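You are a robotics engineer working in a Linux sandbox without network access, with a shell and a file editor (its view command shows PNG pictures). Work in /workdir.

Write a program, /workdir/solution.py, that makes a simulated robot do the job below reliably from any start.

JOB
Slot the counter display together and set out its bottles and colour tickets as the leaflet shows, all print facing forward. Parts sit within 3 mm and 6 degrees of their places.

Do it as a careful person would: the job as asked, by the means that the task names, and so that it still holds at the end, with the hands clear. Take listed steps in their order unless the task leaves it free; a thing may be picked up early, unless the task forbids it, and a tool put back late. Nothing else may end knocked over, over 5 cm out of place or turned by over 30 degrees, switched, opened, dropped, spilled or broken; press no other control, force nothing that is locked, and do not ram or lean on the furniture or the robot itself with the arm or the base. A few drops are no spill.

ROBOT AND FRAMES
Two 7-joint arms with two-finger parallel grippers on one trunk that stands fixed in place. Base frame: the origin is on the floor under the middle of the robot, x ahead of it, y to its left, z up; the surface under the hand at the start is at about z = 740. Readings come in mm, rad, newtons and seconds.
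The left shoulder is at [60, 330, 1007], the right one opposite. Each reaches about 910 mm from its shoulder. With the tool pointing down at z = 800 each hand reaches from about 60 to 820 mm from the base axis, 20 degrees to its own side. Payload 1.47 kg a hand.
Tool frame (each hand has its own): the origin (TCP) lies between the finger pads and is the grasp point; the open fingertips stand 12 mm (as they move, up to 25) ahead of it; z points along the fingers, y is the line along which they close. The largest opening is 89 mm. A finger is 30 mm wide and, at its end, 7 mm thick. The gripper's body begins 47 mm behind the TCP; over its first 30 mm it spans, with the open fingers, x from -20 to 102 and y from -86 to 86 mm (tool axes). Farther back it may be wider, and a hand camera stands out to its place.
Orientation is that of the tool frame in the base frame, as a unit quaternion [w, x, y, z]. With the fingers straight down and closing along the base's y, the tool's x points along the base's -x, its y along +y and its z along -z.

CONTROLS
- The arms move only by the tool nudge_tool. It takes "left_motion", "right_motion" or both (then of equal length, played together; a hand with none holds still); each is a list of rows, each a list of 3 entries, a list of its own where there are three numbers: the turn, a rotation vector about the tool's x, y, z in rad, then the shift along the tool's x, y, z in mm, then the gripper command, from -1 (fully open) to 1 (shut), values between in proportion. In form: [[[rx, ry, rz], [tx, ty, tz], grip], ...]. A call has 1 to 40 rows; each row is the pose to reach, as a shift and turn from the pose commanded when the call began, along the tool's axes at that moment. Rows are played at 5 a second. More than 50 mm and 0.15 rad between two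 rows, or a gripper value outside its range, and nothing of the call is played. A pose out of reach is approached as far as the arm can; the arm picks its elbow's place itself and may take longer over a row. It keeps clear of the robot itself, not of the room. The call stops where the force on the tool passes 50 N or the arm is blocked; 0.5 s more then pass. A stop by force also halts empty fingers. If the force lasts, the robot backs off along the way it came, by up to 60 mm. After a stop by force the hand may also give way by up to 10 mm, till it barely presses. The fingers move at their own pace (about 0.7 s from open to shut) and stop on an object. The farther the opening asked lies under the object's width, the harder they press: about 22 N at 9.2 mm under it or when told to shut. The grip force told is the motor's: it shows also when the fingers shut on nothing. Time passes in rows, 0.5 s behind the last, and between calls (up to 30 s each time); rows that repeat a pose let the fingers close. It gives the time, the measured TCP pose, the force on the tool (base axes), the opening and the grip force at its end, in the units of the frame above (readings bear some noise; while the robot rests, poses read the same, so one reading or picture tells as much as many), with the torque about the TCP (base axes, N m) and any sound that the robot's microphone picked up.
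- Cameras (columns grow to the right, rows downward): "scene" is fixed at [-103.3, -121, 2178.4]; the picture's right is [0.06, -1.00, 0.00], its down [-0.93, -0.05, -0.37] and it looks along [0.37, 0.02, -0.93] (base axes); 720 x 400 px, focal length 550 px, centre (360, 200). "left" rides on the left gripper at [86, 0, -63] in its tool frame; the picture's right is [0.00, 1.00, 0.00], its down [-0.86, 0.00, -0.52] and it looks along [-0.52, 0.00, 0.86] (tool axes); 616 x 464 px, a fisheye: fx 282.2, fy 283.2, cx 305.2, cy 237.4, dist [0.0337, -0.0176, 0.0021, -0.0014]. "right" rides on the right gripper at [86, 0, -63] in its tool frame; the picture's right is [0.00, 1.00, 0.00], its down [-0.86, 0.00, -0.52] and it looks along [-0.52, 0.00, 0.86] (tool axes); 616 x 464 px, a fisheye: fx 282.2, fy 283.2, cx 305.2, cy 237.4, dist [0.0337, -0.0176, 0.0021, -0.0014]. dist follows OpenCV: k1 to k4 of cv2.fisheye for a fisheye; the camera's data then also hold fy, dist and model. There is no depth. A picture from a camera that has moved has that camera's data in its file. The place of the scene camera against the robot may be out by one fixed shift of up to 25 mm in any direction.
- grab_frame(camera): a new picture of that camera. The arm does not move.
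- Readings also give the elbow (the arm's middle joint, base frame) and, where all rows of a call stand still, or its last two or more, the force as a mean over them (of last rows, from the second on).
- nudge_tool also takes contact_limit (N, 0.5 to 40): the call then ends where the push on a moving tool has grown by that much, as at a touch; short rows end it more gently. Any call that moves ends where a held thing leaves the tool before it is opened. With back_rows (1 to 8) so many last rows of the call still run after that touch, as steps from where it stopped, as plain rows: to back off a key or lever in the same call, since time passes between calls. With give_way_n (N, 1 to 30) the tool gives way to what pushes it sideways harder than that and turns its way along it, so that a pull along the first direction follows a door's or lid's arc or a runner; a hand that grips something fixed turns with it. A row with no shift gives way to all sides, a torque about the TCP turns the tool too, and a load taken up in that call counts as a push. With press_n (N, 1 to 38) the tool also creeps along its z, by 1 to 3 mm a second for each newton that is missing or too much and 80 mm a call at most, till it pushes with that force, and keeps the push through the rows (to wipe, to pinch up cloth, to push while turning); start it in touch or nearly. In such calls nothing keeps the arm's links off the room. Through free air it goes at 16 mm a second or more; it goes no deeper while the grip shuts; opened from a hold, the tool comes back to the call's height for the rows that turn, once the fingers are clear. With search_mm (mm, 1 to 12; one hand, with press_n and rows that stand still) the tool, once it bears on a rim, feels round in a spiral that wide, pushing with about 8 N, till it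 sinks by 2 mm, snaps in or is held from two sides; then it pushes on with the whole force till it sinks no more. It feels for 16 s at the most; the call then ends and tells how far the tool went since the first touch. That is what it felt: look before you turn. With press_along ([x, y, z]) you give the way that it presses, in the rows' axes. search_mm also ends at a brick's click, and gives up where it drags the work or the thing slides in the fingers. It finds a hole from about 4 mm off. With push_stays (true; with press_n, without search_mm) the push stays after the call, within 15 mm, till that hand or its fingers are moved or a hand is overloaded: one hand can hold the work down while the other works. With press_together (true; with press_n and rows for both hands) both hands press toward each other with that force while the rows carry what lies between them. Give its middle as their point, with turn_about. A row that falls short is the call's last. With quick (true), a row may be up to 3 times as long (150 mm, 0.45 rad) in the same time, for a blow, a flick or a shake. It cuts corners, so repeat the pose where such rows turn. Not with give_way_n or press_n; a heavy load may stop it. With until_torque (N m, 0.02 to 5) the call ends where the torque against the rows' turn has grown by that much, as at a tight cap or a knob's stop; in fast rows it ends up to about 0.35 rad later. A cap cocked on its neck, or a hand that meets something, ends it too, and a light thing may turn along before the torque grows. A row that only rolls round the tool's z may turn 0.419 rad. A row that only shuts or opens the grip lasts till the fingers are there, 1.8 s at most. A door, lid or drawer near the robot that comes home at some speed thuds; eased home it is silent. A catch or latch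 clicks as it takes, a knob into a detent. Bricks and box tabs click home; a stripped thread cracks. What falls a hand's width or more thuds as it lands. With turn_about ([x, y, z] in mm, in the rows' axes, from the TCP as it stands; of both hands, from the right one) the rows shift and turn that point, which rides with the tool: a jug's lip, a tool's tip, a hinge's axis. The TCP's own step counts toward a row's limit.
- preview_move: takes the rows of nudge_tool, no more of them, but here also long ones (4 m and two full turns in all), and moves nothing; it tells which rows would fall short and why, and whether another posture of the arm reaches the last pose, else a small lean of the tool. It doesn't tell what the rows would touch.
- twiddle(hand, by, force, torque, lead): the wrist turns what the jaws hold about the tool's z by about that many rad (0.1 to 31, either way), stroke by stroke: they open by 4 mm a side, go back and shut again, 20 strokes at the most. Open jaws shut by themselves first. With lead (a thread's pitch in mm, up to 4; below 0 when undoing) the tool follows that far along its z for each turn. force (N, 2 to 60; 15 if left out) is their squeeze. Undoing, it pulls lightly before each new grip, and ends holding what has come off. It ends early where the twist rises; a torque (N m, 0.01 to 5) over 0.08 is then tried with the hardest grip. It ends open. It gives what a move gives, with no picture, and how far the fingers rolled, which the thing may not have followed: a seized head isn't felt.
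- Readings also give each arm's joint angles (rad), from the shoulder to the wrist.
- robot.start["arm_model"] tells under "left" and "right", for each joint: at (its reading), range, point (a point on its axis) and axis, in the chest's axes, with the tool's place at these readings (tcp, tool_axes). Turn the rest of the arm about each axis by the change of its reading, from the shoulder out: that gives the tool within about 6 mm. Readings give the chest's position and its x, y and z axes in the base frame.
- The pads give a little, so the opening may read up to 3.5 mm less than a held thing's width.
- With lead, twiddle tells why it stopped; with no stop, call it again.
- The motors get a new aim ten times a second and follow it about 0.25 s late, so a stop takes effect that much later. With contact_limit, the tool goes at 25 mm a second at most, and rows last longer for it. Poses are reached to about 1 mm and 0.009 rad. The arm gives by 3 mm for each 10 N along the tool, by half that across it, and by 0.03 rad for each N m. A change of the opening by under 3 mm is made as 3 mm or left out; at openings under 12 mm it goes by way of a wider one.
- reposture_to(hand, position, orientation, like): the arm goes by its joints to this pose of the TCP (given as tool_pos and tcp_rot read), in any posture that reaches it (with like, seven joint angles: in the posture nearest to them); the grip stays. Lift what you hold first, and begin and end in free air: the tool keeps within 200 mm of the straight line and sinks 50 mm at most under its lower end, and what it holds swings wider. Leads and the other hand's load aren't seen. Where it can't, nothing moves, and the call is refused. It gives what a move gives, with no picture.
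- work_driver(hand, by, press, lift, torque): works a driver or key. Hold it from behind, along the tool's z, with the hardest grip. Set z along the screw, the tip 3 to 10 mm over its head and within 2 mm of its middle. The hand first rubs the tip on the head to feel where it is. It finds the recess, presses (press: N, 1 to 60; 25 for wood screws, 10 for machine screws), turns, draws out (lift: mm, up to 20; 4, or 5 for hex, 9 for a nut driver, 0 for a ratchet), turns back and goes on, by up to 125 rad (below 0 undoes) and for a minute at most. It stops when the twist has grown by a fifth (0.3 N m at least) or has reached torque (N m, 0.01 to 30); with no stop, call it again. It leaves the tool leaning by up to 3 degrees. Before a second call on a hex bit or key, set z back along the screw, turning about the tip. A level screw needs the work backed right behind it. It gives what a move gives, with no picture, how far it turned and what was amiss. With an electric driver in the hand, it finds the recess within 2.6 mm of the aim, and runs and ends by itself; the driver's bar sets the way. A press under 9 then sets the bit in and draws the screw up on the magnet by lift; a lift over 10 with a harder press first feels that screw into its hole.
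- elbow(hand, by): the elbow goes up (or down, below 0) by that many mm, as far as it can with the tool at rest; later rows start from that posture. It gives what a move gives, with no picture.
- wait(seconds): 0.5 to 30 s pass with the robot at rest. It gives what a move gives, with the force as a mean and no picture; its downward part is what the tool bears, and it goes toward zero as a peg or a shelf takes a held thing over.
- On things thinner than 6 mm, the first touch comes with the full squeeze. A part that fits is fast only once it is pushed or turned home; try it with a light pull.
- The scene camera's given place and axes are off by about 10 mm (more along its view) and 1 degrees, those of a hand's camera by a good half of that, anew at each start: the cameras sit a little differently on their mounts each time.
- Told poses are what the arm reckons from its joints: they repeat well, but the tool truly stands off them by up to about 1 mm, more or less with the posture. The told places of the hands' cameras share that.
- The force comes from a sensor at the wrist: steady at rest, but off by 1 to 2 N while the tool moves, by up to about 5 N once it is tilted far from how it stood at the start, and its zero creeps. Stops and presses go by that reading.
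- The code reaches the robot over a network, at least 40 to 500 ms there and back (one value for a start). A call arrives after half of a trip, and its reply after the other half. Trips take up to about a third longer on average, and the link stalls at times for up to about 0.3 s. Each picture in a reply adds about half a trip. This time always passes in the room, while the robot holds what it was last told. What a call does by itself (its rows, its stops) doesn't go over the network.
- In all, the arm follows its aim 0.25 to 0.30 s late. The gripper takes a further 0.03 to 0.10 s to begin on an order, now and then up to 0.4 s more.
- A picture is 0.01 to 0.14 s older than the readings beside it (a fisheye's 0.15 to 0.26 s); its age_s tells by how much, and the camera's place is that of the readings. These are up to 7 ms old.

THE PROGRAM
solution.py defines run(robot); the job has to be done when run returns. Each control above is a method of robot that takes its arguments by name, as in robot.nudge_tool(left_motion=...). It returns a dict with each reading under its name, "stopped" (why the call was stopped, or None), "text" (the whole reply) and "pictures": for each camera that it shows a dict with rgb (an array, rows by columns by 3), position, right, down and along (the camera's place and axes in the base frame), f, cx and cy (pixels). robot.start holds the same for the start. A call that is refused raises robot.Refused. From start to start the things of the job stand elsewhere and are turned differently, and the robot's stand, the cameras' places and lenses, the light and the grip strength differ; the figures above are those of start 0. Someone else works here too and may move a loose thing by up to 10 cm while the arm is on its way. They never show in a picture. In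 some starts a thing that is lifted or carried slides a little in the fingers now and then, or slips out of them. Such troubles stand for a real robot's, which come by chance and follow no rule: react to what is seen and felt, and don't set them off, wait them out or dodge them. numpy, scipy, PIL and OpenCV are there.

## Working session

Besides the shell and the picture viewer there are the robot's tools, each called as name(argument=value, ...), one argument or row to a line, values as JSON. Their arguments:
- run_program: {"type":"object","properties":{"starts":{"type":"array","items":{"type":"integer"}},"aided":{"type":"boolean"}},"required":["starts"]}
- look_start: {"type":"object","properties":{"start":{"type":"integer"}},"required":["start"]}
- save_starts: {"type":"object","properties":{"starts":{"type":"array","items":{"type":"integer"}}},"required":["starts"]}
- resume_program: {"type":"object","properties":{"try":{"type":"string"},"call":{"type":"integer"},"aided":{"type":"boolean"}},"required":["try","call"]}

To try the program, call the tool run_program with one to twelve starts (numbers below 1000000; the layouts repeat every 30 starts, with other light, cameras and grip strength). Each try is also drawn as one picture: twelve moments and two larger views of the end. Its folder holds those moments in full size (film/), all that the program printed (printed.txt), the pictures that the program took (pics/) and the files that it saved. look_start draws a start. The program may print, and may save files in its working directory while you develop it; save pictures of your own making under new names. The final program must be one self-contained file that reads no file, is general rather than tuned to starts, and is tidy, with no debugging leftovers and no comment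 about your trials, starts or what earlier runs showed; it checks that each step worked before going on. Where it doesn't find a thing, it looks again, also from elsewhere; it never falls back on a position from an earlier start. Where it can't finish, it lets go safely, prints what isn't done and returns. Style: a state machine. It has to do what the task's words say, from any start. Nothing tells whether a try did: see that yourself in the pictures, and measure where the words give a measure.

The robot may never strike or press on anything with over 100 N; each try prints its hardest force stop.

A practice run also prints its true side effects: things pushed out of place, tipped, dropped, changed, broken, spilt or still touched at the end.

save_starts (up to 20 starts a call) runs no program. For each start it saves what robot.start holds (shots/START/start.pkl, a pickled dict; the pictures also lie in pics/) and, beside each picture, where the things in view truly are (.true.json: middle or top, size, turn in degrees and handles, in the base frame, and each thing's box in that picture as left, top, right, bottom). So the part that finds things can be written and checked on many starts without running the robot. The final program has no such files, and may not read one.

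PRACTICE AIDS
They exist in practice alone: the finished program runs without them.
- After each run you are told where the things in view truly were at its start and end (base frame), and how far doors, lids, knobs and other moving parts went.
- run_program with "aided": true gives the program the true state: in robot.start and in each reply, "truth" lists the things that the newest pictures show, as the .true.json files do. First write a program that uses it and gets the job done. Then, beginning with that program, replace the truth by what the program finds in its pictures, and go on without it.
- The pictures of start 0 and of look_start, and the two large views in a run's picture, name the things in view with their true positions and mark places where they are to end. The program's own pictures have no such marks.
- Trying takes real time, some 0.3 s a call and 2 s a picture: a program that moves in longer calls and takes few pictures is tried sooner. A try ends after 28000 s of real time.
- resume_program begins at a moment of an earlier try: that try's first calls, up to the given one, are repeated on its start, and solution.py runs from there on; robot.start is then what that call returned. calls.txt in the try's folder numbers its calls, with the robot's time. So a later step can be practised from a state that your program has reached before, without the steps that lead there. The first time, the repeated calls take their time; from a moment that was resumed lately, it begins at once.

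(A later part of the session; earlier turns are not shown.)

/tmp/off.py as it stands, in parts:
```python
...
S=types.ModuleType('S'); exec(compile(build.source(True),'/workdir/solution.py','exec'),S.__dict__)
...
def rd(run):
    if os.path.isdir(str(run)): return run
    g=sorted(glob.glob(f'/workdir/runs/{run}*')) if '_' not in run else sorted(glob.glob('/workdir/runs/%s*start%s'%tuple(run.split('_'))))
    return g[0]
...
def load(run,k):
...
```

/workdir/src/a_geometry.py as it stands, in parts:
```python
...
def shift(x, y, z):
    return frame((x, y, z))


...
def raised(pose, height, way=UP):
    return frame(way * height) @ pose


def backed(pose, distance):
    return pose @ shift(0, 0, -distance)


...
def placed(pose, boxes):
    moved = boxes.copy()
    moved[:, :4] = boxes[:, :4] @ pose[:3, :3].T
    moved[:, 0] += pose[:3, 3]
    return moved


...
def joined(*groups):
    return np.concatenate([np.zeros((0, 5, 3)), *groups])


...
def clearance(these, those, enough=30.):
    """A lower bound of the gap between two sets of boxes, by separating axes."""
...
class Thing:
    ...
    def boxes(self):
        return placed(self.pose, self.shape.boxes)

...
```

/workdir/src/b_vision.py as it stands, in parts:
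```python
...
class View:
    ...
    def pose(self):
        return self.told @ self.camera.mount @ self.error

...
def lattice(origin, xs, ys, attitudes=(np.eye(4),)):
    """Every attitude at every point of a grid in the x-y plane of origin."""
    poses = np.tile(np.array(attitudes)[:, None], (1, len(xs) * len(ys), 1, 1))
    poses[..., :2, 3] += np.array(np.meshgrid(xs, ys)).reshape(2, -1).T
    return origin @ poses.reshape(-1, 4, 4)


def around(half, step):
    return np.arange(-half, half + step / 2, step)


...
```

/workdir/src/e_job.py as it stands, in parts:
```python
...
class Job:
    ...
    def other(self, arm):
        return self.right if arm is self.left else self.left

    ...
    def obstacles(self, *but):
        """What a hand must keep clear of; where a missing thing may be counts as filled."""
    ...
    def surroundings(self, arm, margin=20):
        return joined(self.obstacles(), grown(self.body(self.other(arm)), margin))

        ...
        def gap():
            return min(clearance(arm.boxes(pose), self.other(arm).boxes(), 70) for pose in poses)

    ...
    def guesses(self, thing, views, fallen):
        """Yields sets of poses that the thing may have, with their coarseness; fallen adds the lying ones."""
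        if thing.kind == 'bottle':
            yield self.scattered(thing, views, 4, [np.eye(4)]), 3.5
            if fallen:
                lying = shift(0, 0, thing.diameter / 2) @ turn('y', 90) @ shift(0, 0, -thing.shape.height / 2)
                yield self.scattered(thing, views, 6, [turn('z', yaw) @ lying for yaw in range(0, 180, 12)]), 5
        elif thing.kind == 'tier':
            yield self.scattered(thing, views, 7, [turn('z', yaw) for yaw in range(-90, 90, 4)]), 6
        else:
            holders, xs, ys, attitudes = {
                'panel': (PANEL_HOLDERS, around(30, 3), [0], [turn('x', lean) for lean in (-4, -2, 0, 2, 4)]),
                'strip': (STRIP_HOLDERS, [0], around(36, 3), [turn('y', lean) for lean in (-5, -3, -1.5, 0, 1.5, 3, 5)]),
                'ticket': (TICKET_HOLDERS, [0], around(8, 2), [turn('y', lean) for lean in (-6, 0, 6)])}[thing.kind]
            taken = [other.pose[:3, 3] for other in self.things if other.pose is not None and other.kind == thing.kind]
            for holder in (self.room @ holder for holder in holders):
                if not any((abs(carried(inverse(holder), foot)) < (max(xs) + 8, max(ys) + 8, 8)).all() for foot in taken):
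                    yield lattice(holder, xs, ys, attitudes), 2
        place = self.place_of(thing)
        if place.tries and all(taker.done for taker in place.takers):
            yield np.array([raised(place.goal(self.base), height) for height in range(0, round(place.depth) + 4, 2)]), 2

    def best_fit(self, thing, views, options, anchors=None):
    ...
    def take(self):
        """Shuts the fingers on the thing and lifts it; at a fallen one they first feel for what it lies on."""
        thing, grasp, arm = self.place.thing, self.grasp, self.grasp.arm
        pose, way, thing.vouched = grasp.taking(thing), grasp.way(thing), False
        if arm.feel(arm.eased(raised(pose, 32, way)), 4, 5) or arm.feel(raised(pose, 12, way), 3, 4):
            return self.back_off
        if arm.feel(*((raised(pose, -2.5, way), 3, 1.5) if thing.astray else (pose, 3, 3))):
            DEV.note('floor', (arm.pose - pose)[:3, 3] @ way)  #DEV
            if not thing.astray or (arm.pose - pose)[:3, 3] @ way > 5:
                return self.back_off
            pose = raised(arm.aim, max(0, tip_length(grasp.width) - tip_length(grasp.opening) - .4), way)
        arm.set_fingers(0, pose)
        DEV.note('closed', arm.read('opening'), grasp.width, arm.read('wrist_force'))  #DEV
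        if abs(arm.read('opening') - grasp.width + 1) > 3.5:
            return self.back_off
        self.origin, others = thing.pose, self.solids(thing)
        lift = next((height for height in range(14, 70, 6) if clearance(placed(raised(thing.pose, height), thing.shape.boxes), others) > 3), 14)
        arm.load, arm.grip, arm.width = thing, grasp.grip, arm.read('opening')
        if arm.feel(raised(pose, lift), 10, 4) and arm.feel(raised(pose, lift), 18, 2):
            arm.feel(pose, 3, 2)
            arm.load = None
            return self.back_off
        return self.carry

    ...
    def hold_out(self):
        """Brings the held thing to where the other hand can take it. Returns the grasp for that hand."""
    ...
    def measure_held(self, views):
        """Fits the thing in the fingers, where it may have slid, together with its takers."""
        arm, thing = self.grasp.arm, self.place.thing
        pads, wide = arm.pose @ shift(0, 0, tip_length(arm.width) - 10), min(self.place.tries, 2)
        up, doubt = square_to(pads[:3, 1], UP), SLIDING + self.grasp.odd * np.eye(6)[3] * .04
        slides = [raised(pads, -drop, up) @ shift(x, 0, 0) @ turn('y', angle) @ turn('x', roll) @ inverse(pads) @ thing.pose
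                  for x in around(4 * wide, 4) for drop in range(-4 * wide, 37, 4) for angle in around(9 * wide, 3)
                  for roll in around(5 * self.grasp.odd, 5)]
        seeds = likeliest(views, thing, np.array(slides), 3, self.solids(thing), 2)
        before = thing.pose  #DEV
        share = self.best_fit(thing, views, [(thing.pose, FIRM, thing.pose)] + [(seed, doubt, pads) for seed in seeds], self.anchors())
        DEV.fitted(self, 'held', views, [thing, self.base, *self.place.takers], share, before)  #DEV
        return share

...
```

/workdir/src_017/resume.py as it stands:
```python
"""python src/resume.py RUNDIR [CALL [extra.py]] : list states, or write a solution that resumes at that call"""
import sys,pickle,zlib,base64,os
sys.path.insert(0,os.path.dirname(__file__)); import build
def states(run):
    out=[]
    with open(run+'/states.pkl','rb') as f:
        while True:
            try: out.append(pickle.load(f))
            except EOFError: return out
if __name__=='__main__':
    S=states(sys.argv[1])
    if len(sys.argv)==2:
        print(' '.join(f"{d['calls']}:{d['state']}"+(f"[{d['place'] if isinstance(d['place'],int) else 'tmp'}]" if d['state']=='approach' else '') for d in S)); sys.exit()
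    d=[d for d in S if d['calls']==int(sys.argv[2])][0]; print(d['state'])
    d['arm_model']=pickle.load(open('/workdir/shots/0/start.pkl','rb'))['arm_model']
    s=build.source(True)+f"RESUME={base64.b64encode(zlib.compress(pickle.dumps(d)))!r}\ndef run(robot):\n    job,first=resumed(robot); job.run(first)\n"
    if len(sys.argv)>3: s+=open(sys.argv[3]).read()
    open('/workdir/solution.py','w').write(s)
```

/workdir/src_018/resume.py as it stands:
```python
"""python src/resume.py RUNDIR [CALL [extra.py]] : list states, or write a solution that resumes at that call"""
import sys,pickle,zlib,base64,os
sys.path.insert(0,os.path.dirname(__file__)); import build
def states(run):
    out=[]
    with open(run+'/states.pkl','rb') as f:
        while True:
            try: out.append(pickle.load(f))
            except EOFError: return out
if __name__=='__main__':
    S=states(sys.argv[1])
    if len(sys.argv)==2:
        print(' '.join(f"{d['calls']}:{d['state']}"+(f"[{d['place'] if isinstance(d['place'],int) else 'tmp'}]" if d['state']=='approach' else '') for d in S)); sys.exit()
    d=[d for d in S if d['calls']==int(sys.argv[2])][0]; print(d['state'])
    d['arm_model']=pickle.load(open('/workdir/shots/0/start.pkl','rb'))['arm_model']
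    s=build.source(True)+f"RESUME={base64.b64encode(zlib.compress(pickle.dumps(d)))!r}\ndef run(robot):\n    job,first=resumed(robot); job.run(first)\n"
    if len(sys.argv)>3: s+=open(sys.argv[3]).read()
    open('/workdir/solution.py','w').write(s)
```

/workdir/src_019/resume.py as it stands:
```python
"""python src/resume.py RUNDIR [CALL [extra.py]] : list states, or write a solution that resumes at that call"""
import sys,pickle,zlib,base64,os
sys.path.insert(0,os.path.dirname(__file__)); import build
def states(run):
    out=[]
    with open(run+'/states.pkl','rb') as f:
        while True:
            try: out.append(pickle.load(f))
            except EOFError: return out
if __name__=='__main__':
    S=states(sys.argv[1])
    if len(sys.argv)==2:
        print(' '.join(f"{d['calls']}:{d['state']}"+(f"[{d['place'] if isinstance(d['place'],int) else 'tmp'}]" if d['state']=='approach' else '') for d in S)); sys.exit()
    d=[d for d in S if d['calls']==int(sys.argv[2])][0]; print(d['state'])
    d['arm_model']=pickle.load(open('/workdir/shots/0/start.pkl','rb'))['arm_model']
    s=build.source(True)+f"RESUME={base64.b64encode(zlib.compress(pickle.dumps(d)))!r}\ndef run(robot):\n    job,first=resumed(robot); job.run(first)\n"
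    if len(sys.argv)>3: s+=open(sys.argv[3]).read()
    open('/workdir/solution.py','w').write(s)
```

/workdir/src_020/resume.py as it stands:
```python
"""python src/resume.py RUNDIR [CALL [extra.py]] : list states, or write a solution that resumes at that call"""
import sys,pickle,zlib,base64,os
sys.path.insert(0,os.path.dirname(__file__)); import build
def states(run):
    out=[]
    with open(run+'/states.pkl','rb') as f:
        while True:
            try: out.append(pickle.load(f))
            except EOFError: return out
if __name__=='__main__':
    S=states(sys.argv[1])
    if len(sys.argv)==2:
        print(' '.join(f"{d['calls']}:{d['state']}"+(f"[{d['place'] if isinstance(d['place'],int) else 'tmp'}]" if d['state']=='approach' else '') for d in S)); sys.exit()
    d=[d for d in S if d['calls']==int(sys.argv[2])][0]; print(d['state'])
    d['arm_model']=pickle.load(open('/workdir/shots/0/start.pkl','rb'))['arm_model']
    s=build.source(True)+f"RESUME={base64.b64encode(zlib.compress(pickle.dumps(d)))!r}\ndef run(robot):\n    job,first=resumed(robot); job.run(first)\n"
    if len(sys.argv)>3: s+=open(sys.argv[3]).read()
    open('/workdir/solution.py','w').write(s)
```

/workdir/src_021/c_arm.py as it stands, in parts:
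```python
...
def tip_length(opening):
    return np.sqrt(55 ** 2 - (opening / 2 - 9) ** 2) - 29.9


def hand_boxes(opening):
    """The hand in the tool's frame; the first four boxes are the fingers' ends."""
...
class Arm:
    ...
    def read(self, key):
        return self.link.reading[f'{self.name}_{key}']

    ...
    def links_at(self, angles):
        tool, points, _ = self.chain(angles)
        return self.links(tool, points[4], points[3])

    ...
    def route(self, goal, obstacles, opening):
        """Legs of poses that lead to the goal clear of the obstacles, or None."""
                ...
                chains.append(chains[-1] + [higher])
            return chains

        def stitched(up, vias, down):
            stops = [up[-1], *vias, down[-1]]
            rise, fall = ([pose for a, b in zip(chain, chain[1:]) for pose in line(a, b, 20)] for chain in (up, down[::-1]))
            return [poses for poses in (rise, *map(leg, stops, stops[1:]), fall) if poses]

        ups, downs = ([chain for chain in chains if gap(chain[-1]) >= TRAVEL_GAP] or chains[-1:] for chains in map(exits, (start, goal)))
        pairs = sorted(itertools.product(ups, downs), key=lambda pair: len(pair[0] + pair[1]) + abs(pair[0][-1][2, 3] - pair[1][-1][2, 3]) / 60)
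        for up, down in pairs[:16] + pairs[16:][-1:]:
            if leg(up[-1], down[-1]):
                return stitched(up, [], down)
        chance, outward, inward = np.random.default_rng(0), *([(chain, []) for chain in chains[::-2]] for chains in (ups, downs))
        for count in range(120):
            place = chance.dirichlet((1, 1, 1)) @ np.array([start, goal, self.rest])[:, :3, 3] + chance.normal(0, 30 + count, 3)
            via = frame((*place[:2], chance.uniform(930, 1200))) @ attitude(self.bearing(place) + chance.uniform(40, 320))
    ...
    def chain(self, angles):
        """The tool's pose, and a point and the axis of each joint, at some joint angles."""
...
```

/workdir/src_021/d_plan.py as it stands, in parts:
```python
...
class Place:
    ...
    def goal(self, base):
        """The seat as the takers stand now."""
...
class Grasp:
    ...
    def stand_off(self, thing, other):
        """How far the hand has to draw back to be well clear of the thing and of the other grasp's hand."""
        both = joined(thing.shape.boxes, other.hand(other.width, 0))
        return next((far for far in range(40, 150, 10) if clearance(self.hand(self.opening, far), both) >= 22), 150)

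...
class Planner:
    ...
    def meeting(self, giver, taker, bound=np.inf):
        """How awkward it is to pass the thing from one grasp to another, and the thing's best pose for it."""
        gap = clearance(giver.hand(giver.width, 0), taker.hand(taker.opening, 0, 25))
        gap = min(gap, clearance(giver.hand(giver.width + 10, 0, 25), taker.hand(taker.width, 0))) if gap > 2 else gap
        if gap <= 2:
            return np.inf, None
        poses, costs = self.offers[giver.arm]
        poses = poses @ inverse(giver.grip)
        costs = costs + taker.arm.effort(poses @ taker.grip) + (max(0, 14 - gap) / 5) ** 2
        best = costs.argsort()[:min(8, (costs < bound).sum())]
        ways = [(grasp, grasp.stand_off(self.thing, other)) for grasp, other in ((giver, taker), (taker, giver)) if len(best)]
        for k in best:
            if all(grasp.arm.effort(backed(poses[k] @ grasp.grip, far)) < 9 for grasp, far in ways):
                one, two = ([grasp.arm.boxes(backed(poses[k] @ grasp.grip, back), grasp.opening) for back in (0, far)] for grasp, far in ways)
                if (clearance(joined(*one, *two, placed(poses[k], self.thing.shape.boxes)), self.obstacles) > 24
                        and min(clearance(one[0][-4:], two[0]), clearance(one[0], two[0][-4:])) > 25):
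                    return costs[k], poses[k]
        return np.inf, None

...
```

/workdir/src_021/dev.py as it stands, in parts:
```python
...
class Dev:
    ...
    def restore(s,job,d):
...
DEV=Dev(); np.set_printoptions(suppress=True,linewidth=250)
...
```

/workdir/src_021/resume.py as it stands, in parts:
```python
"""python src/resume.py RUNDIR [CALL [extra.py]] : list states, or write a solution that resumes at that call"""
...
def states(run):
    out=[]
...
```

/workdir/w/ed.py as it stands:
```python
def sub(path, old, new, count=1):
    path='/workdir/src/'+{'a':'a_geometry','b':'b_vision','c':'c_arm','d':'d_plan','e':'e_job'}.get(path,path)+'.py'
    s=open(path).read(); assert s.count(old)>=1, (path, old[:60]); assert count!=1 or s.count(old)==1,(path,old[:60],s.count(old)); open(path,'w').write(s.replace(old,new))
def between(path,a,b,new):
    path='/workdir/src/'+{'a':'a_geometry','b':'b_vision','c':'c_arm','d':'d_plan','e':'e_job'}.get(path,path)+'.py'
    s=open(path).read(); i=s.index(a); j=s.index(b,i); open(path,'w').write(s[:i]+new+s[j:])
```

```bash
cd /workdir; awk '$1>=708 && $1<=730' runs/021_start119/calls.log | grep left | tail -3 | cut -c1-200; grep -n "^730 \|^729 " runs/021_start119/calls.txt; cat > w/q.py <<'E'
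from off import *
import resume,re
np.set_printoptions(suppress=True,linewidth=200,precision=1)
run='021_119'
J,V,T,d=load(run,35)
def last(h,n):
    L=[l for l in open(rd(run)+'/calls.log') if int(l.split()[0])<=n and l.split()[3]==h][-1]
    a=re.findall(r'\[([^\]]*)\]',L); return np.array(eval(a[1])),np.array(eval(a[0]))
st=[s for s in resume.states(rd(run)) if s['calls']==730][0]
for n in (729,730):
  B={}
  for arm in J.arms:
    ang,pos=last(arm.name,n); tool,pts,_=arm.chain(ang); print(arm.name,tool[:3,3],pos,tool[:3,2],tool[:3,0])
    tool[:3,3]=pos
    B[arm.name]=S.joined(S.placed(tool,S.hand_boxes(18 if arm.name=='right' else 44)),arm.links_at(ang))
  g=[(round(S.clearance(a[None],b[None],99),1),i,j) for i,a in enumerate(B['right']) for j,b in enumerate(B['left'])]
  print(sorted(g)[:8])
E
cd w; python q.py
```

```text
729:729 1363.0 s elbow
730:730 1364.8 s nudge_tool
left [338.1 -51.8 864.3] [338.5 -51.3 864.3] [-0.6 -0.1 -0.8] [ 0.2  0.9 -0.3]
right [302.8 -72.3 908.2] [302.8 -72.6 907.2] [ 0.5 -0.1 -0.9] [ 0.2  1.  -0. ]
[(1.6, 0, 2), (2.8, 0, 0), (3.1, 1, 2), (4.9, 3, 2), (5.5, 2, 2), (6.0, 3, 6), (7.6, 11, 13), (9.4, 1, 6)]
left [338.1 -51.8 864.3] [338.5 -51.3 864.3] [-0.6 -0.1 -0.8] [ 0.2  0.9 -0.3]
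right [298.7 -31.3 888.5] [298.5 -31.4 887.8] [ 0.5 -0.5 -0.7] [ 0.4  0.9 -0.3]
[(-14.6, 1, 2), (-4.4, 0, 0), (-4.3, 3, 2), (-0.6, 3, 4), (0.9, 9, 10), (1.3, 5, 6), (3.9, 7, 10), (3.9, 11, 10)]
```

```bash
cd /workdir; awk '$1>=690 && $1<=732' runs/021_start119/calls.log | cut -c1-170; cat src/resume.py
```

```text
690 1302.5 nudge_tool left 17 None [548.2, 261.2, 1064.7] [0.367, 0.093, -0.241, 1.644, 0.023, 1.456, -1.445] [137.0, 314.0, 1294.0] F [1.7, 0.6, -0.2] [-0.08, 0.22, -0.0
691 1307.4 nudge_tool left 21 None [411.8, 55.2, 1104.5] [0.731, 0.33, -0.044, 1.199, -0.052, 2.056, 0.946] [168.9, 234.9, 1267.0] F [1.6, 0.1, -0.1] [-0.03, 0.13, 0.05] 
692 1310.3 nudge_tool left 11 None [340.3, -52.6, 1124.4] [0.747, 0.417, -0.119, 1.117, 0.565, 2.107, 2.042] [186.0, 222.0, 1254.1] F [1.0, -0.2, -0.2] [0.03, 0.01, -0.11
693 1314.4 nudge_tool left 17 None [338.5, -51.3, 864.3] [0.82, 0.504, -0.136, 1.717, 0.531, 1.489, 1.731] [193.2, 198.0, 1238.9] F [1.0, 0.0, -0.4] [0.01, 0.05, -0.09] 4
696 1320.9 nudge_tool right 20 None [276.5, -190.3, 1051.9] [0.798, -0.672, -0.002, 2.377, -0.234, 1.573, -1.047] [-39.1, -430.9, 1268.9] F [-0.8, 0.2, 0.6] [0.0, -0.11, 
697 1323.8 nudge_tool right 11 None [248.8, -114.1, 1016.7] [1.126, -0.78, 0.037, 2.606, -0.41, 1.269, -1.614] [-14.1, -481.0, 1251.8] F [-1.0, -0.7, 0.8] [0.12, -0.09, 0
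700 1327.2 nudge_tool right 6 None [270.3, -148.4, 991.4] [1.023, -0.738, -0.178, 2.588, -0.239, 1.276, -1.578] [-14.9, -471.1, 1257.9] F [-0.5, -0.1, 0.4] [0.03, -0.07, 
701 1328.4 reposture_to right 0 None [270.6, -147.6, 991.2] [0.808, -0.717, -0.012, 2.588, -0.113, 1.255, -1.702] [-44.7, -441.0, 1262.0] F [-0.5, -0.2, 0.5] [0.04, -0.07
702 1329.9 nudge_tool right 4 None [284.4, -172.8, 974.4] [0.742, -0.698, -0.175, 2.609, -0.012, 1.241, -1.705] [-43.7, -436.9, 1265.1] F [0.1, -0.5, 0.6] [0.07, 0.01, -0
703 1331.0 reposture_to right 0 None [285.1, -172.6, 974.7] [0.56, -0.684, -0.024, 2.608, 0.087, 1.243, -1.796] [-62.0, -407.9, 1267.1] F [0.2, -0.2, 0.3] [0.04, 0.01, -0
704 1332.5 nudge_tool right 4 None [298.0, -196.0, 956.5] [0.475, -0.661, -0.178, 2.656, 0.213, 1.204, -1.829] [-59.2, -401.8, 1270.0] F [0.3, -0.7, 0.8] [0.08, 0.03, 0.0
705 1333.6 reposture_to right 0 None [298.4, -195.7, 956.4] [0.278, -0.648, -0.005, 2.649, 0.318, 1.232, -1.932] [-70.0, -366.9, 1272.1] F [0.3, -0.8, 0.7] [0.09, 0.03, -
706 1335.7 nudge_tool right 6 None [319.6, -231.0, 931.9] [0.187, -0.585, -0.267, 2.74, 0.517, 1.159, -2.023] [-54.8, -366.0, 1279.0] F [0.7, -1.6, 1.1] [0.11, 0.08, 0.03
707 1336.9 reposture_to right 0 None [320.2, -230.9, 931.8] [-0.117, -0.555, 0.014, 2.721, 0.648, 1.246, -2.145] [-49.0, -315.8, 1284.1] F [0.8, -1.9, 1.4] [0.13, 0.08, 0
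708 1338.2 nudge_tool right 3 None [330.0, -249.1, 919.6] [-0.159, -0.497, -0.108, 2.77, 0.759, 1.218, -2.222] [-34.0, -321.1, 1289.1] F [0.9, -2.1, 1.5] [0.08, 0.09, 0.0
711 1344.0 nudge_tool right 2 None [329.7, -248.8, 949.6] [-0.166, -0.562, -0.11, 2.73, 0.726, 1.295, -2.145] [-52.0, -317.1, 1282.9] F [0.7, -2.3, 1.3] [0.13, 0.08, 0.07
712 1345.2 nudge_tool right 2 None [324.3, -213.7, 940.8] [-0.11, -0.777, 0.094, 2.859, 0.782, 1.107, -1.965] [-107.0, -307.1, 1252.1] F [0.9, -2.0, 1.4] [0.14, 0.13, 0.1
713 1346.4 reposture_to right 0 None [324.5, -213.1, 940.8] [0.024, -0.782, -0.023, 2.873, 0.709, 1.04, -1.892] [-109.0, -335.1, 1251.8] F [0.8, -1.8, 1.3] [0.12, 0.12, 0
714 1347.3 nudge_tool right 1 None [322.1, -196.4, 936.9] [0.056, -0.853, 0.103, 2.916, 0.731, 0.955, -1.785] [-127.0, -335.1, 1239.0] F [0.4, -1.7, 1.5] [0.12, 0.09, 0.0
715 1348.4 reposture_to right 0 None [322.5, -196.4, 937.1] [0.176, -0.852, -0.003, 2.925, 0.63, 0.899, -1.705] [-123.0, -363.2, 1239.0] F [1.0, -2.2, 1.1] [0.22, 0.16, 0
716 1349.3 nudge_tool right 1 None [319.5, -178.3, 932.2] [0.211, -0.894, 0.14, 2.96, 0.649, 0.812, -1.583] [-133.1, -364.0, 1231.0] F [0.1, -1.9, 1.0] [0.2, 0.06, 0.06] 
717 1350.4 reposture_to right 0 None [320.2, -178.3, 931.9] [0.367, -0.885, -0.019, 2.969, 0.471, 0.747, -1.456] [-120.0, -399.9, 1233.0] F [0.2, -1.9, 1.1] [0.19, 0.05, 
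718 1351.4 nudge_tool right 1 None [316.4, -160.5, 928.3] [0.38, -0.89, 0.138, 2.985, 0.471, 0.681, -1.311] [-124.0, -396.0, 1232.0] F [0.1, -1.5, 1.1] [0.15, 0.06, 0.05]
719 1352.4 elbow right 0 None [316.4, -160.4, 928.3] [0.38, -0.888, 0.14, 2.983, 0.471, 0.681, -1.309] [-124.0, -396.0, 1232.0] F [0.0, -1.7, 0.9] [0.18, 0.04, 0.05] 18.0
720 1353.3 nudge_tool right 1 None [313.8, -143.9, 924.5] [0.372, -0.86, 0.307, 2.969, 0.442, 0.635, -1.155] [-122.0, -384.0, 1236.2] F [-0.1, -1.5, 0.8] [0.19, 0.02, 0.0
721 1354.5 elbow right 0 None [313.7, -142.9, 924.2] [0.515, -0.84, 0.138, 2.981, 0.23, 0.595, -1.009] [-102.9, -414.1, 1240.8] F [-0.2, -1.8, 0.8] [0.22, 0.01, 0.06] 18.
722 1355.4 nudge_tool right 1 None [310.5, -126.4, 919.7] [0.476, -0.789, 0.314, 2.95, 0.188, 0.572, -0.845] [-101.1, -395.0, 1249.0] F [-0.5, -1.3, 0.6] [0.18, -0.04, 0.
723 1356.6 elbow right 0 None [310.5, -126.3, 919.9] [0.656, -0.764, 0.087, 2.953, -0.094, 0.565, -0.651] [-74.1, -426.9, 1255.1] F [-0.5, -1.4, 0.8] [0.19, -0.02, 0.05] 
724 1357.7 nudge_tool right 1 None [308.5, -108.2, 916.0] [0.6, -0.682, 0.26, 2.899, -0.152, 0.569, -0.492] [-67.1, -401.0, 1266.0] F [-0.6, -1.4, 0.7] [0.18, -0.04, 0.05
725 1358.7 elbow right 0 None [308.4, -108.2, 916.1] [0.602, -0.682, 0.26, 2.899, -0.152, 0.569, -0.492] [-67.1, -401.0, 1266.0] F [-0.6, -1.4, 0.7] [0.19, -0.05, 0.05] 1
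726 1359.7 nudge_tool right 1 None [305.6, -90.1, 910.8] [0.525, -0.593, 0.438, 2.824, -0.227, 0.607, -0.321] [-58.9, -373.1, 1277.0] F [-0.5, -1.2, 0.8] [0.18, -0.03, 0.
727 1360.9 elbow right 0 None [305.4, -90.0, 911.0] [0.674, -0.564, 0.276, 2.819, -0.379, 0.632, -0.213] [-38.1, -389.9, 1281.9] F [-0.9, -1.1, 0.9] [0.15, -0.06, 0.05] 1
728 1361.8 nudge_tool right 1 None [303.2, -72.7, 907.3] [0.616, -0.459, 0.421, 2.726, -0.456, 0.709, -0.065] [-23.0, -363.0, 1291.1] F [-1.3, -0.8, 0.8] [0.13, -0.11, 0.
729 1363.0 elbow right 0 None [302.8, -72.6, 907.2] [0.949, -0.419, 0.091, 2.71, -0.648, 0.782, 0.077] [14.9, -385.0, 1296.0] F [-1.0, -0.8, 0.8] [0.13, -0.09, 0.05] 18.0
730 1364.8 nudge_tool right 4 None [298.5, -31.4, 887.8] [0.974, 0.108, 0.328, 2.276, -0.77, 1.33, 0.454] [91.3, -254.0, 1292.9] F [-3.4, 0.1, 2.4] [0.12, -0.18, 0.17] 18
731 1366.1 nudge_tool right 2 None [286.5, -32.3, 917.4] [0.986, 0.03, 0.347, 2.276, -0.724, 1.381, 0.403] [77.0, -272.0, 1298.1] F [-2.3, -0.5, 1.2] [0.15, -0.14, 0.18] 
732 1368.8 nudge_tool right 10 None [260.9, -172.5, 990.1] [1.133, -1.042, -0.154, 2.793, -0.483, 1.26, -0.791] [-29.0, -539.1, 1199.0] F [-0.5, -0.8, 0.6] [0.13, -0.03, 
"""python src/resume.py RUNDIR [CALL [extra.py]] : list states, or write a solution that resumes at that call"""
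import sys,pickle,zlib,base64,os
sys.path.insert(0,os.path.dirname(__file__)); import build
def states(run):
    out=[]
    with open(run+'/states.pkl','rb') as f:
        while True:
            try: out.append(pickle.load(f))
            except EOFError: return out
if __name__=='__main__':
    S=states(sys.argv[1])
    if len(sys.argv)==2:
        print(' '.join(f"{d['calls']}:{d['state']}"+(f"[{d['place'] if isinstance(d['place'],int) else 'tmp'}]" if d['state']=='approach' else '') for d in S)); sys.exit()
    d=[d for d in S if d['calls']==int(sys.argv[2])][0]; print(d['state'])
    d['arm_model']=pickle.load(open('/workdir/shots/0/start.pkl','rb'))['arm_model']
    s=build.source(True)+f"RESUME={base64.b64encode(zlib.compress(pickle.dumps(d)))!r}\ndef run(robot):\n    job,first=resumed(robot); job.run(first)\n"
    if len(sys.argv)>3: s+=open(sys.argv[3]).read()
    open('/workdir/solution.py','w').write(s)
```

```bash
cd /workdir/w; cat > q.py <<'E'
from off import *
import resume,re
np.set_printoptions(suppress=True,linewidth=200,precision=1)
run='021_119'
J,V,T,d=load(run,35)
st=[s for s in resume.states(rd(run)) if s['calls']==710][0]
print(S.DEV.restore(J,st))
giver,thing=J.grasp.arm,J.place.thing; taker=J.other(giver)
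print(giver.pose[:3,3],taker.pose[:3,3])
grasp=J.hold_out()
hover=S.backed(thing.pose@grasp.grip,grasp.stand_off(thing,J.grasp)); print(hover, grasp.stand_off(thing,J.grasp))
ob=J.surroundings(taker,8)
print(taker.gap(hover,ob,grasp.opening))
legs=taker.route(hover,ob,max(taker.read('opening'),grasp.opening))
for l in legs:
    print([(tuple(p[:3,3].round().astype(int).tolist()),round(taker.gap(p,ob,18))) for p in l])
E
python q.py
```

```text
<bound method Job.receive of <S.Job object at 0x7f4aa44a0830>>
[338.6 -51.6 864.1] [ 329.8 -248.7  919.5]
relay [np.float64(1.3), np.float64(1.5), np.float64(1.8), np.float64(1.9), np.float64(2.2), np.float64(2.2), np.float64(2.3), np.float64(2.5)] l(0.0) w44 [-21.  24.  22.] z[ 1.  0. -0.]; r(1.0) w4 [ -0. -20.  40.] z[ 0.   0.3 -0.9];
[[  0.5   0.6   0.6 283.8]
 [  0.8   0.   -0.6  50.1]
 [ -0.4   0.8  -0.5 877.4]
 [  0.    0.    0.    1. ]] 60
-23.15576394595415
[((330, -249, 934), 30), ((330, -249, 950), 30)]
[((327, -231, 945), 30), ((324, -214, 941), 30), ((322, -196, 937), 30), ((319, -178, 933), 26), ((316, -161, 928), 15), ((314, -143, 924), 7), ((311, -126, 920), 4), ((308, -108, 916), 0), ((305, -91, 911), -3), ((303, -73, 907), -6), ((300, -55, 903), -18), ((297, -38, 899), -16), ((295, -20, 894), -10), ((292, -3, 890), -4), ((289, 15, 886), 0), ((286, 33, 882), -12), ((284, 50, 877), -23)]
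```

```bash
cd /workdir/w; cat >> q.py <<'E'
A=taker.boxes(hover,18); B=giver.boxes()
print(sorted([(round(S.clearance(a[None],b[None],99),1),i,j) for i,a in enumerate(A) for j,b in enumerate(B)])[:8], S.clearance(A,J.obstacles()), S.clearance(A,thing.boxes()))
E
python q.py | tail -1
```

```text
[(-15.1, 18, 20), (-13.6, 17, 20), (-8.1, 19, 20), (41.2, 1, 6), (41.4, 1, 2), (41.9, 0, 2), (44.4, 3, 6), (45.3, 3, 12)] 30.0 30.0
```

```bash
cd /workdir; grep -n "" runs/021_start114/log.txt | grep -A34 "== approach right side" | head -75 | cut -c1-200
```

```text
36: 376 #144 == approach right side panel real 821
37: 376 #144 plan right side panel 0 0.2 right [20.  0. 73.] -180 -180 6  lean 10 0
38: 386 #148 f5 hover 1 0.77 moved [-1.9 -0.1 -0.2] [ 0.2 -0.  -0.1] [  17.8 -215.9  -18.5] r[0.4 0.1 0.1] err [-0.6 -1.  -0.4] tilt 0
39: 396 #152 closed 6.1 6 [0.6, 0.0, 0.2]
40: 437 #172 f6 held 2 0.84 moved [ 1.8 -1.2 -5.5] [-0.3 -1.1  0. ] err [ 0.3 -0.9  0.5] tilt 1
41: 444 #175   low 17 [0. 0. 0.] MET [ 0.4  0.3 18.2] [ 5. -4.  0.]
42: 446 #176   low 14.7 [0. 0. 0.] MET [ 0.4  0.3 18.1] [ 3. -4.  0.]
43: 450 #179   low 14.7 [0.7 0.  0. ] MET [ 1.3 -0.  18.3] [ 1.  4. -2.]
44: 455 #182   low 14.7 [-0.7  0.   0. ] MET [-0.4 -0.3 18.4] [1. 2. 0.]
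45: 460 #185   low 14.7 [0.  0.7 0. ] MET [ 0.3  0.6 18. ] [-3. -4. -0.]
46: 464 #188   low 14.7 [ 0.  -0.7  0. ] MET [ 1.3 -0.5 18.3] [-3. -4.  2.]
47: 469 #191   low 14.7 [0.6 0.6 0. ] MET [ 1.3  0.9 18.2] [3. 2. 0.]
48: 473 #194   low 14.7 [ 0.6 -0.6  0. ] MET [ 0.6 -0.8 18.3] [3. 2. 0.]
49: 478 #197   low 14.7 [-0.6  0.6  0. ] MET [ 0.3  0.6 18.3] [-5.  2.  2.]
50: 482 #200   low 14.7 [-0.6 -0.6  0. ] MET [-0.3  0.  18.3] [5. 2. 0.]
51: 487 #203   low 14.7 [1.4 0.  0. ] MET [ 2.   0.  18.3] [-5.  0.  2.]
52: 491 #206   low 14.7 [-1.4  0.   0. ] MET [-0.7  0.2 18.2] [3. 2. 2.]
53: 496 #209   low 14.7 [0.  1.4 0. ] MET [ 0.1  1.5 18.2] [3. 2. 2.]
54: 501 #212   low 14.7 [ 0.  -1.4  0. ] MET [-0.1 -1.1 17.9] [-4. -2. -8.]
55: 506 #215   low 14.7 [2.1 0.  0. ] MET [ 2.7  0.  18.2] [3. 0. 2.]
56: 510 #218   low 14.7 [-2.1  0.   0. ] MET [-1.5  0.  18.2] [3. 0. 2.]
57: 515 #221   low 14.7 [0.  2.1 0. ] MET [ 0.2  2.5 18.1] [-5.  0.  2.]
58: 520 #224   low 14.7 [ 0.  -2.1  0. ] MET [ 0.8 -2.  18.2] [5. 0. 2.]
59: 520 #224 TROUBLE the right side panel does not go in
60: 520 #224 == recover right side panel real 1117
61: 580 #248 f7 held 2 0.8 moved [-0.5 -0.7 -0.2] [ 0.2 -0.  -0.1] err [ 0.3 -1.3  0.2] tilt 0
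62: 589 #252   low 14 [0. 0. 0.] MET [ 0.4 -0.  18.1] [-2. -2. -6.]
63: 591 #253   low 14.6 [0. 0. 0.] MET [ 0.8  0.2 18.1] [-2. -2. -6.]
64: 595 #256   low 14.6 [0.7 0.  0. ] MET [ 1.3 -0.2 18.4] [-5.  4.  4.]
65: 600 #259   low 14.6 [-0.7  0.   0. ] MET [-0.8  0.9 18.3] [ 5. -0.  3.]
66: 604 #262   low 14.6 [0.  0.7 0. ] MET [ 0.5  0.4 18.1] [ 4. -0. -1.]
67: 609 #265   low 14.6 [ 0.  -0.7  0. ] MET [-0.1 -0.5 18.2] [ 4. -0. -1.]
68: 613 #268   low 14.6 [0.6 0.6 0. ] MET [ 1.2  0.6 17.9] [-6. -2.  0.]
69: 618 #271   low 14.6 [ 0.6 -0.6  0. ] MET [ 0.4 -0.6 18.1] [-6. -0. -2.]
70: 622 #274   low 14.6 [-0.6  0.6  0. ] MET [-0.3  0.5 18.1] [ 4. -0. -1.]
--
128:1063 #506 == approach right side panel real 2142
129:1072 #509 plan right side panel 3 22.7 right [17.  0. 86.] -180 -180 6  lean 20 0
130:1078 #513 f17 hover 1 0.77 moved [ 0.7 -0.1  0. ] [0.1 0.1 0.2] [  18.2 -215.6  -18.6] r[0.4 0.1 0.3] err [ 0.8 -0.7 -0.4] tilt 0
131:1087 #517 closed 6.1 6 [0.7, 0.5, 0.4]
132:1119 #529 f18 held 2 0.82 moved [-1.  -1.   0.3] [-0.2 -0.2 -0.2] err [ 0.8 -1.1 -0.2] tilt 0
133:1130 #534   low 9.5 [0. 0. 0.] MET [ 0.2 -0.2 10.4] [1. 3. 5.]
134:1132 #535   low 6.9 [0. 0. 0.] MET [ 0.1 -0.3  9.9] [1. 3. 5.]
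135:1137 #538   low 6.9 [0.7 0.  0. ] MET [ 0.3 -0.2  9.6] [ 2. -5. -3.]
136:1145 #543   low -2.5 [-0.7  0.   0. ] MET [-0.4 -0.2  0.2] [-8. -1. -2.]
137:1146 #545 f19 held 1 0.66 moved [ 0.3  0.2 -0. ] [-0.1  0.1 -0. ] err [ 0.4 -1.   0.3] tilt 0
138:1157 #552 f20 inspect 2 0.75 moved [ 0.1 -0.1 -0.1] [-0.  -0.  -0.1] [   9.1 -112.1  -12.1] r[-0.  -0.  -0.1] err [ 0.5 -0.7  0. ] tilt 0
139:1157 #552 misfit 0.16 0.15
140:1157 #552 == approach middle rail real 2290
141:1163 #553 plan middle rail 0 0.5 left [ 0.  0. 35.] 90 90 4  lean 0 0
142:1170 #556 f21 hover 1 0.92 moved [-0.5 -1.6 -0.1] [-0.   0.4 -0. ] [-19.4 288.2 -18.3] r[-0.   0.5 -0. ] err [-0.1 -2.4 -0.2] tilt 0
143:1179 #560 closed 4.0 4 [0.0, 0.0, 0.3]
144:1180 #561 NOTE harness drop middle rail 3 19 [-20. 288.  61.]
145:1185 #563 TROUBLE the middle rail left the fingers
146:1185 #563 == recover middle rail real 2322
147:1201 #571 == search middle rail real 2337
148:1274 #600 found middle rail [0.66, -0.87] [-16.1 288.3 -11.2] r[   0.8   -5.1 -178.3] err [ 0.8 -0.4 -0.1] tilt 3
149:1342 #625 f23 close 9 0.94 moved [ 0.1  0.  -0.2] [ 0.  -0.1  0. ] [-16.2 288.3 -11.4] r[   0.6   -5.1 -178.3] err [ 0.8 -0.5 -0.3] tilt 3
150:1342 #625 == approach rear rail real 2462
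151:1342 #625 plan rear rail 0 1.6 left [ 0.  2. 33.] 90 90 4  lean 10 0
152:1349 #628 f24 hover 1 0.79 moved [-0.2  0.8 -0.1] [-0.  -0.3 -0. ] [ 19.  290.6 -18.1] r[-0.  -0.4 -0.1] err [ 0.1 -0.  -0. ] tilt 0
153:1358 #632 closed 4.0 4 [0.4, 0.2, 0.2]
154:1360 #633 NOTE harness drop rear rail 3 22 [  7. 291.  61.]
155:1365 #635 TROUBLE the rear rail left the fingers
156:1365 #635 == recover rear rail real 2491
157:1379 #641 == search rear rail real 2502
158:1452 #670 found rear rail [-0.89] [  6.8 290.9 -18.7] r[  0.2   0.  179.9] err [-0.1 -0.7 -0.6] tilt 0
159:1533 #699 f26 close 9 0.94 moved [-0.1  0.2  0.1] [0.  0.3 0. ] [  6.8 290.7 -18.5] r[ -0.3   0.  179.9] err [-0.1 -0.9 -0.5] tilt 0
160:1533 #699 == approach front sign real 2645
161:1533 #699 == make_way front sign real 2648
162:1533 #699 NOTE no grasp front sign
```

```bash
cd /workdir; sed -n '24,36p' runs/021_start114/log.txt | cut -c1-200; grep -v "  low" runs/021_start114/log.txt | sed -n '41,75p' | cut -c1-200; cd w; SZ=600 FULL=1 COLS=2 python off.py 021_114 6
```

```text
 158 #73 cal 0.95 8 7 [533.31  -5.64 766.12] [-0.1  1.4  0.6] [ 1.2 -3.1 -3.6 -5.8  0.4 -6.8] [ 3.4  6.9 -6.  -4.4  2.4 -4.7] view err [0.12 0.12 0.11 0.37 0.39 0.19]
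 158 #73 marks ('amber', 'blue', 'white', 'black') {'amber': array([6.9, 0. , 0. , 0. ]), 'blue': array([0. , 6.7, 0. , 0. ]), 'white': array([0. , 0. , 7.8, 2.4]), 'black': array([0. , 0. , 0. , 2.2]
 158 #73 == approach left side panel real 593
 158 #73 plan left side panel 0 1.1 right [20.  0. 85.] -180 -180 6  lean 10 0
 197 #78 f2 hover 1 0.64 moved [-0.8  0.4 -0.2] [ 0.6 -0.1  0.3] [  18.6 -169.6  -18.2] r[ 0.8 -0.   0.4] err [ 0.1 -1.2 -0.1] tilt 0
 207 #82 closed 6.1 6 [-0.6, 0.4, 0.0]
 210 #84 NOTE harness drop left side panel 5 13 [  16. -107.   57.]
 214 #86 TROUBLE the left side panel left the fingers
 214 #86 == recover left side panel real 658
 226 #91 == search left side panel real 669
 288 #115 found left side panel [-0.82] [  34.2 -149.9    2.3] r[-88.4  16.3 -15.9] err [ 0.5 -1.  -0.1] tilt 90
 376 #144 f4 close 9 0.85 moved [-0.1 -0.2  0.1] [-0.1  0.   0. ] [  34.1 -149.7    2.4] r[-88.5  16.3 -15.9] err [ 0.5 -0.9 -0. ] tilt 90
 376 #144 == approach right side panel real 821
 520 #224 TROUBLE the right side panel does not go in
 520 #224 == recover right side panel real 1117
 580 #248 f7 held 2 0.8 moved [-0.5 -0.7 -0.2] [ 0.2 -0.  -0.1] err [ 0.3 -1.3  0.2] tilt 0
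 664 #301 TROUBLE the right side panel does not go in
 664 #301 == recover right side panel real 1422
 700 #320 f8 held 2 0.86 moved [-0.3 -0.5  0.1] [-0.   0.3 -0.4] err [ 1.  -0.9  0.3] tilt 1
 784 #373 TROUBLE the right side panel does not go in
 784 #373 == recover right side panel real 1675
 786 #374 == put_back right side panel real 1679
 821 #390 f9 held 2 0.84 moved [-0.5  0.  -1.3] [-0.2  0.   0.2] err [ 0.7 -0.5 -0.2] tilt 0
 835 #398 f10 held 1 0.75 moved [0.3 0.1 0.2] [-0.2  0.1  0.1] err [ 0.2 -0.3  0. ] tilt 0
 846 #405 f11 inspect 2 0.78 moved [-0.3  0.5 -0.1] [-0.1 -0.  -0. ] [  17.5 -215.5  -18.6] r[0.3 0.  0.1] err [ 0.1 -0.4 -0.4] tilt 0
 846 #405 misfit 0.53 0.08
 846 #405 == approach left side panel real 1773
 846 #405 relay [(3.6), (3.7), (4.9), (4.9), (4.9), (4.9)] r(1.5) w34 [-64. -22.  29.] z[0. 1. 0.]; l(0.4) w6 [20.  0. 85.] z[ 0.2 -0.  -1. ];
 871 #415 plan left side panel 0 1.5 right [-64. -22.  29.] 159 False 34.0 odd lean 180 0
 876 #419 f12 hover 1 0.69 moved [ 0.2  0.1 -0.4] [ 0.  -0.1 -0.2] [  34.2 -150.1    2.4] r[-88.5  16.1 -16. ] err [ 0.4 -1.2 -0.1] tilt 90
 884 #422 floor -1.9941508175722278
 886 #423 closed 33.9 34.0 [0.5, 0.2, 1.0]
 888 #424 == present left side panel real 1830
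 888 #424 relay [(2.1), (2.3), (3.5), (4.1), (4.3), (4.4)] r(0.0) w34 [-64. -22.  29.] z[0. 1. 0.]; l(0.4) w6 [20.  0. 85.] z[ 0.2 -0.  -1. ];
 923 #443 f13 held 3 0.63 moved [-0.8 -1.1 -0.5] [-0.5 -0.2 -0.2] err [ 0.5 -1.1 -0. ] tilt 65
 923 #443 == receive left side panel real 1895
 923 #443 relay [(0.1), (0.1), (0.2), (0.3), (0.8), (1.4)] r(0.0) w34 [-63. -21.  29.] z[-0.  1.  0.]; l(0.1) w6 [20.  0. 73.] z[ 0.2 -0.  -1. ];
 961 #455 received False ((0.6193364620045262), (0.42694586946841545)) 6.1 6 [0.0, -0.1, 0.1]
1026 #486 f14 held 2 0.72 moved [-0.2 -0.3 -0.3] [0.2 0.3 0.1] err [ 0.6 -1.1  0. ] tilt 0
1051 #499 f15 held 1 0.6 moved [-0.   0.1 -0. ] [ 0.1  0.  -0.1] err [ 0.7 -0.8 -0.8] tilt 1
1063 #506 f16 inspect 2 0.69 moved [-0.1 -0.  -0. ] [ 0.2 -0.  -0.2] [  8.9 112.  -12. ] r[ 0.2 -0.  -0.2] err [ 0.2 -0.9  0.1] tilt 0
1063 #506 misfit 0.09 0.23
1063 #506 == approach right side panel real 2142
1072 #509 plan right side panel 3 22.7 right [17.  0. 86.] -180 -180 6  lean 20 0
1078 #513 f17 hover 1 0.77 moved [ 0.7 -0.1  0. ] [0.1 0.1 0.2] [  18.2 -215.6  -18.6] r[0.4 0.1 0.3] err [ 0.8 -0.7 -0.4] tilt 0
1087 #517 closed 6.1 6 [0.7, 0.5, 0.4]
1119 #529 f18 held 2 0.82 moved [-1.  -1.   0.3] [-0.2 -0.2 -0.2] err [ 0.8 -1.1 -0.2] tilt 0
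1146 #545 f19 held 1 0.66 moved [ 0.3  0.2 -0. ] [-0.1  0.1 -0. ] err [ 0.4 -1.   0.3] tilt 0
```

View /workdir/w/a.png

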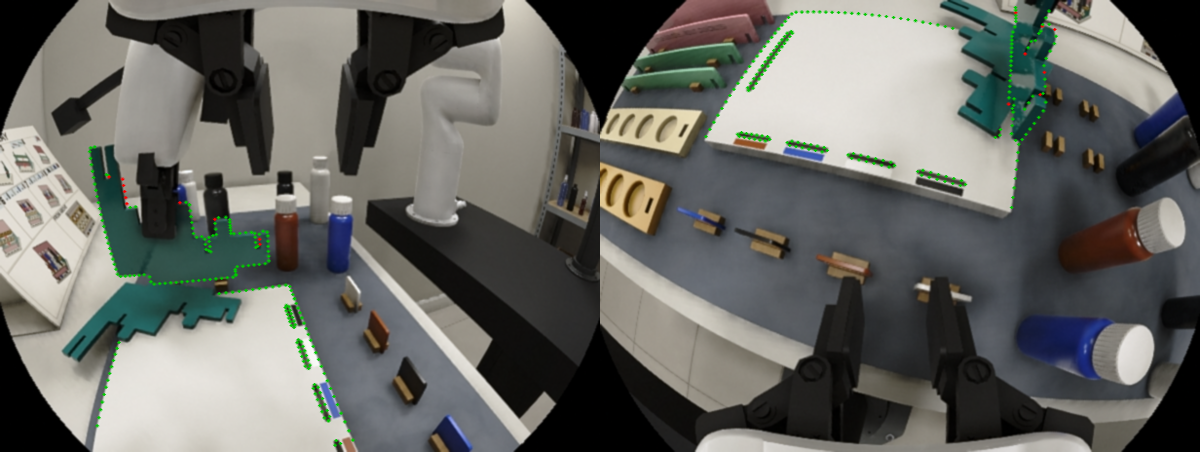

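```bash
cd /workdir/w; cat > e.py <<'E'
from ed import *
sub('d','''                if (clearance(joined(*one, *two, placed(poses[k], self.thing.shape.boxes)), self.obstacles) > 24
                        and min(clearance(one[0][-4:], two[0]), clearance(one[0], two[0][-4:])) > 25):
''','''                pairs = (one[0], two[0]), (one[0], two[1]), (one[1], two[0])
                if (clearance(joined(*one, *two, placed(poses[k], self.thing.shape.boxes)), self.obstacles) > 24
                        and all(min(clearance(a[-5:], b), clearance(a, b[-5:])) > 25 for a, b in pairs)):
''')
sub('c','''        ups, downs = ([chain''','''        if gap(goal) < 0:
            return None
        ups, downs = ([chain''')
sub('e','''            if not thing.astray or (arm.pose - pose)[:3, 3] @ way > 5:
''','''            if (arm.pose - pose)[:3, 3] @ way > (5 if thing.astray else 3.5):
''')
sub('e','''            yield np.array([raised(place.goal(self.base), height) for height in range(0, round(place.depth) + 4, 2)]), 2
''','''            heights = [shift(0, 0, height) for height in range(0, round(place.depth) + 4, 2)]
            yield lattice(place.goal(self.base), [0], around(30 if place.entry else 0, 3), heights), 2
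''')
sub('e','''        pads, wide = arm.pose @ shift(0, 0, tip_length(arm.width) - 10), min(self.place.tries, 2)''','''        pads, wide = arm.pose @ shift(0, 0, tip_length(arm.width) - 10), min(self.place.tries, 2)
        sideways = around(min(8 * self.place.tries - 4, 20), 4)''')
sub('e','''for x in around(4 * wide, 4) for drop''','''for x in sideways for drop''')
E
python e.py; grep -v "  low" ../runs/021_start113/log.txt | grep -A12 "harness drop gold" | cut -c1-220;  grep -v "  low" ../runs/021_start114/log.txt | sed -n '88,135p' | cut -c1-220
```

```text
1054 #512 NOTE harness drop gold tier 12 18 [-69. 132. 116.]
1057 #514 TROUBLE the gold tier left the fingers
1057 #514 == recover gold tier real 2073
1064 #517 == search gold tier real 2078
1129 #544 found gold tier [0.46, 0.35, 0.18, -0.81] [-105.1  143.2   -6.9] r[ -1.  -27.9  -3.8] err [ 1.  -0.7 -0.5] tilt 28
1204 #564 f42 close 9 0.9 moved [-0.1 -0.1  0. ] [ 0.1 -0.  -0. ] [-105.2  143.    -6.9] r[ -1.  -27.9  -3.8] err [ 0.9 -0.8 -0.5] tilt 28
1204 #564 == approach gold tier real 2224
1204 #564 NOTE no relay
1204 #564 == make_way gold tier real 2226
1204 #564 NOTE no grasp gold tier
1204 #564 == approach gold tier real 2226
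1204 #564 NOTE no relay
1204 #564 == make_way gold tier real 2227
1342 #625 == approach rear rail real 2462
1342 #625 plan rear rail 0 1.6 left [ 0.  2. 33.] 90 90 4  lean 10 0
1349 #628 f24 hover 1 0.79 moved [-0.2  0.8 -0.1] [-0.  -0.3 -0. ] [ 19.  290.6 -18.1] r[-0.  -0.4 -0.1] err [ 0.1 -0.  -0. ] tilt 0
1358 #632 closed 4.0 4 [0.4, 0.2, 0.2]
1360 #633 NOTE harness drop rear rail 3 22 [  7. 291.  61.]
1365 #635 TROUBLE the rear rail left the fingers
1365 #635 == recover rear rail real 2491
1379 #641 == search rear rail real 2502
1452 #670 found rear rail [-0.89] [  6.8 290.9 -18.7] r[  0.2   0.  179.9] err [-0.1 -0.7 -0.6] tilt 0
1533 #699 f26 close 9 0.94 moved [-0.1  0.2  0.1] [0.  0.3 0. ] [  6.8 290.7 -18.5] r[ -0.3   0.  179.9] err [-0.1 -0.9 -0.5] tilt 0
1533 #699 == approach front sign real 2645
1533 #699 == make_way front sign real 2648
1533 #699 NOTE no grasp front sign
1533 #699 == approach middle rail real 2648
1533 #699 plan middle rail 0 4.0 left [ -0. -17.  45.] -88 90 4  lean 10 0
1550 #703 f27 hover 1 0.95 moved [-0.3  0.5 -0.1] [-0.3  0.3 -0. ] [-15.9 287.8 -11.5] r[   1.    -4.6 -178.4] err [ 1.  -1.  -0.4] tilt 3
1560 #707 closed 4.0 4 [-1.3, -0.2, -0.1]
1621 #733 f28 held 2 0.76 moved [ 1.5 -1.4  1.6] [-2.5 -0.1  0.2] err [ 0.5  1.2 -0.2] tilt 3 l:0.3 r:-0.1
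1667 #758 f29 held 1 0.77 moved [0.4 0.2 0.3] [-0.6 -0.1  0.4] err [ 1.5  0.7 -0.8] tilt 1 l:1.4 r:2.2
1677 #765 f30 inspect 2 0.86 moved [-0.6 -0.3 -0. ] [ 0.   0.1 -0. ] [-12.   -0.3   1.9] r[ 0.   0.1 -0.1] err [ 0.3 -0.9 -0. ] tilt 0 l:0.4 r:0.3
1677 #765 misfit 0.58 0.13
1677 #765 == approach rear rail real 2933
1677 #765 plan rear rail 0 1.8 left [ 0.  2. 33.] -90 90 4  lean 10 0
1692 #770 f31 hover 1 0.56 moved [-1.6 -0.2 -0.2] [-0.2  0.4  0.1] [  8.4 290.9 -18.8] r[   0.9    0.3 -180. ] err [12.4 -0.8  5.3] tilt 60
1699 #773 floor 8.119282068949056
1699 #773 == back_off rear rail real 2953
1699 #773 NOTE back off rear rail
1704 #775 == search rear rail real 2963
1780 #806 found rear rail [0.47, -0.9] [  9.9 291.1 -16.9] r[-88.9   0.2 156.5] err [ 0.3 -0.5 -0.6] tilt 60
1859 #834 f33 close 9 0.96 moved [0.  0.  0.1] [-0.  -0.2  0. ] [  9.8 291.1 -16.9] r[-88.6   0.1 156.7] err [ 0.2 -0.5 -0.6] tilt 60
1859 #834 == approach rear rail real 3089
1859 #834 NOTE no relay
1859 #834 == make_way rear rail real 3092
1859 #834 NOTE no grasp rear rail
1859 #834 == approach front sign real 3092
1859 #834 == make_way front sign real 3095
1859 #834 NOTE no grasp front sign
1859 #834 == approach rear rail real 3095
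1859 #834 NOTE no relay
1859 #834 == make_way rear rail real 3098
1859 #834 NOTE no grasp rear rail
1859 #834 == search rear rail real 3098
1955 #870 found rear rail [0.49, -0.9] [  9.7 291.2 -16.6] r[-88.7   0.3 156.6] err [ 0.1 -0.4 -0.3] tilt 60
2030 #895 f35 close 9 0.96 moved [ 0.2  0.1 -0.1] [-0.1  0.  -0. ] [  9.7 291.2 -16.8] r[-88.7   0.1 156.6] err [ 0.1 -0.5 -0.5] tilt 60
2030 #895 == approach front sign real 3243
2030 #895 == make_way front sign real 3245
2030 #895 NOTE no grasp front sign
2030 #895 == approach rear rail real 3246
```

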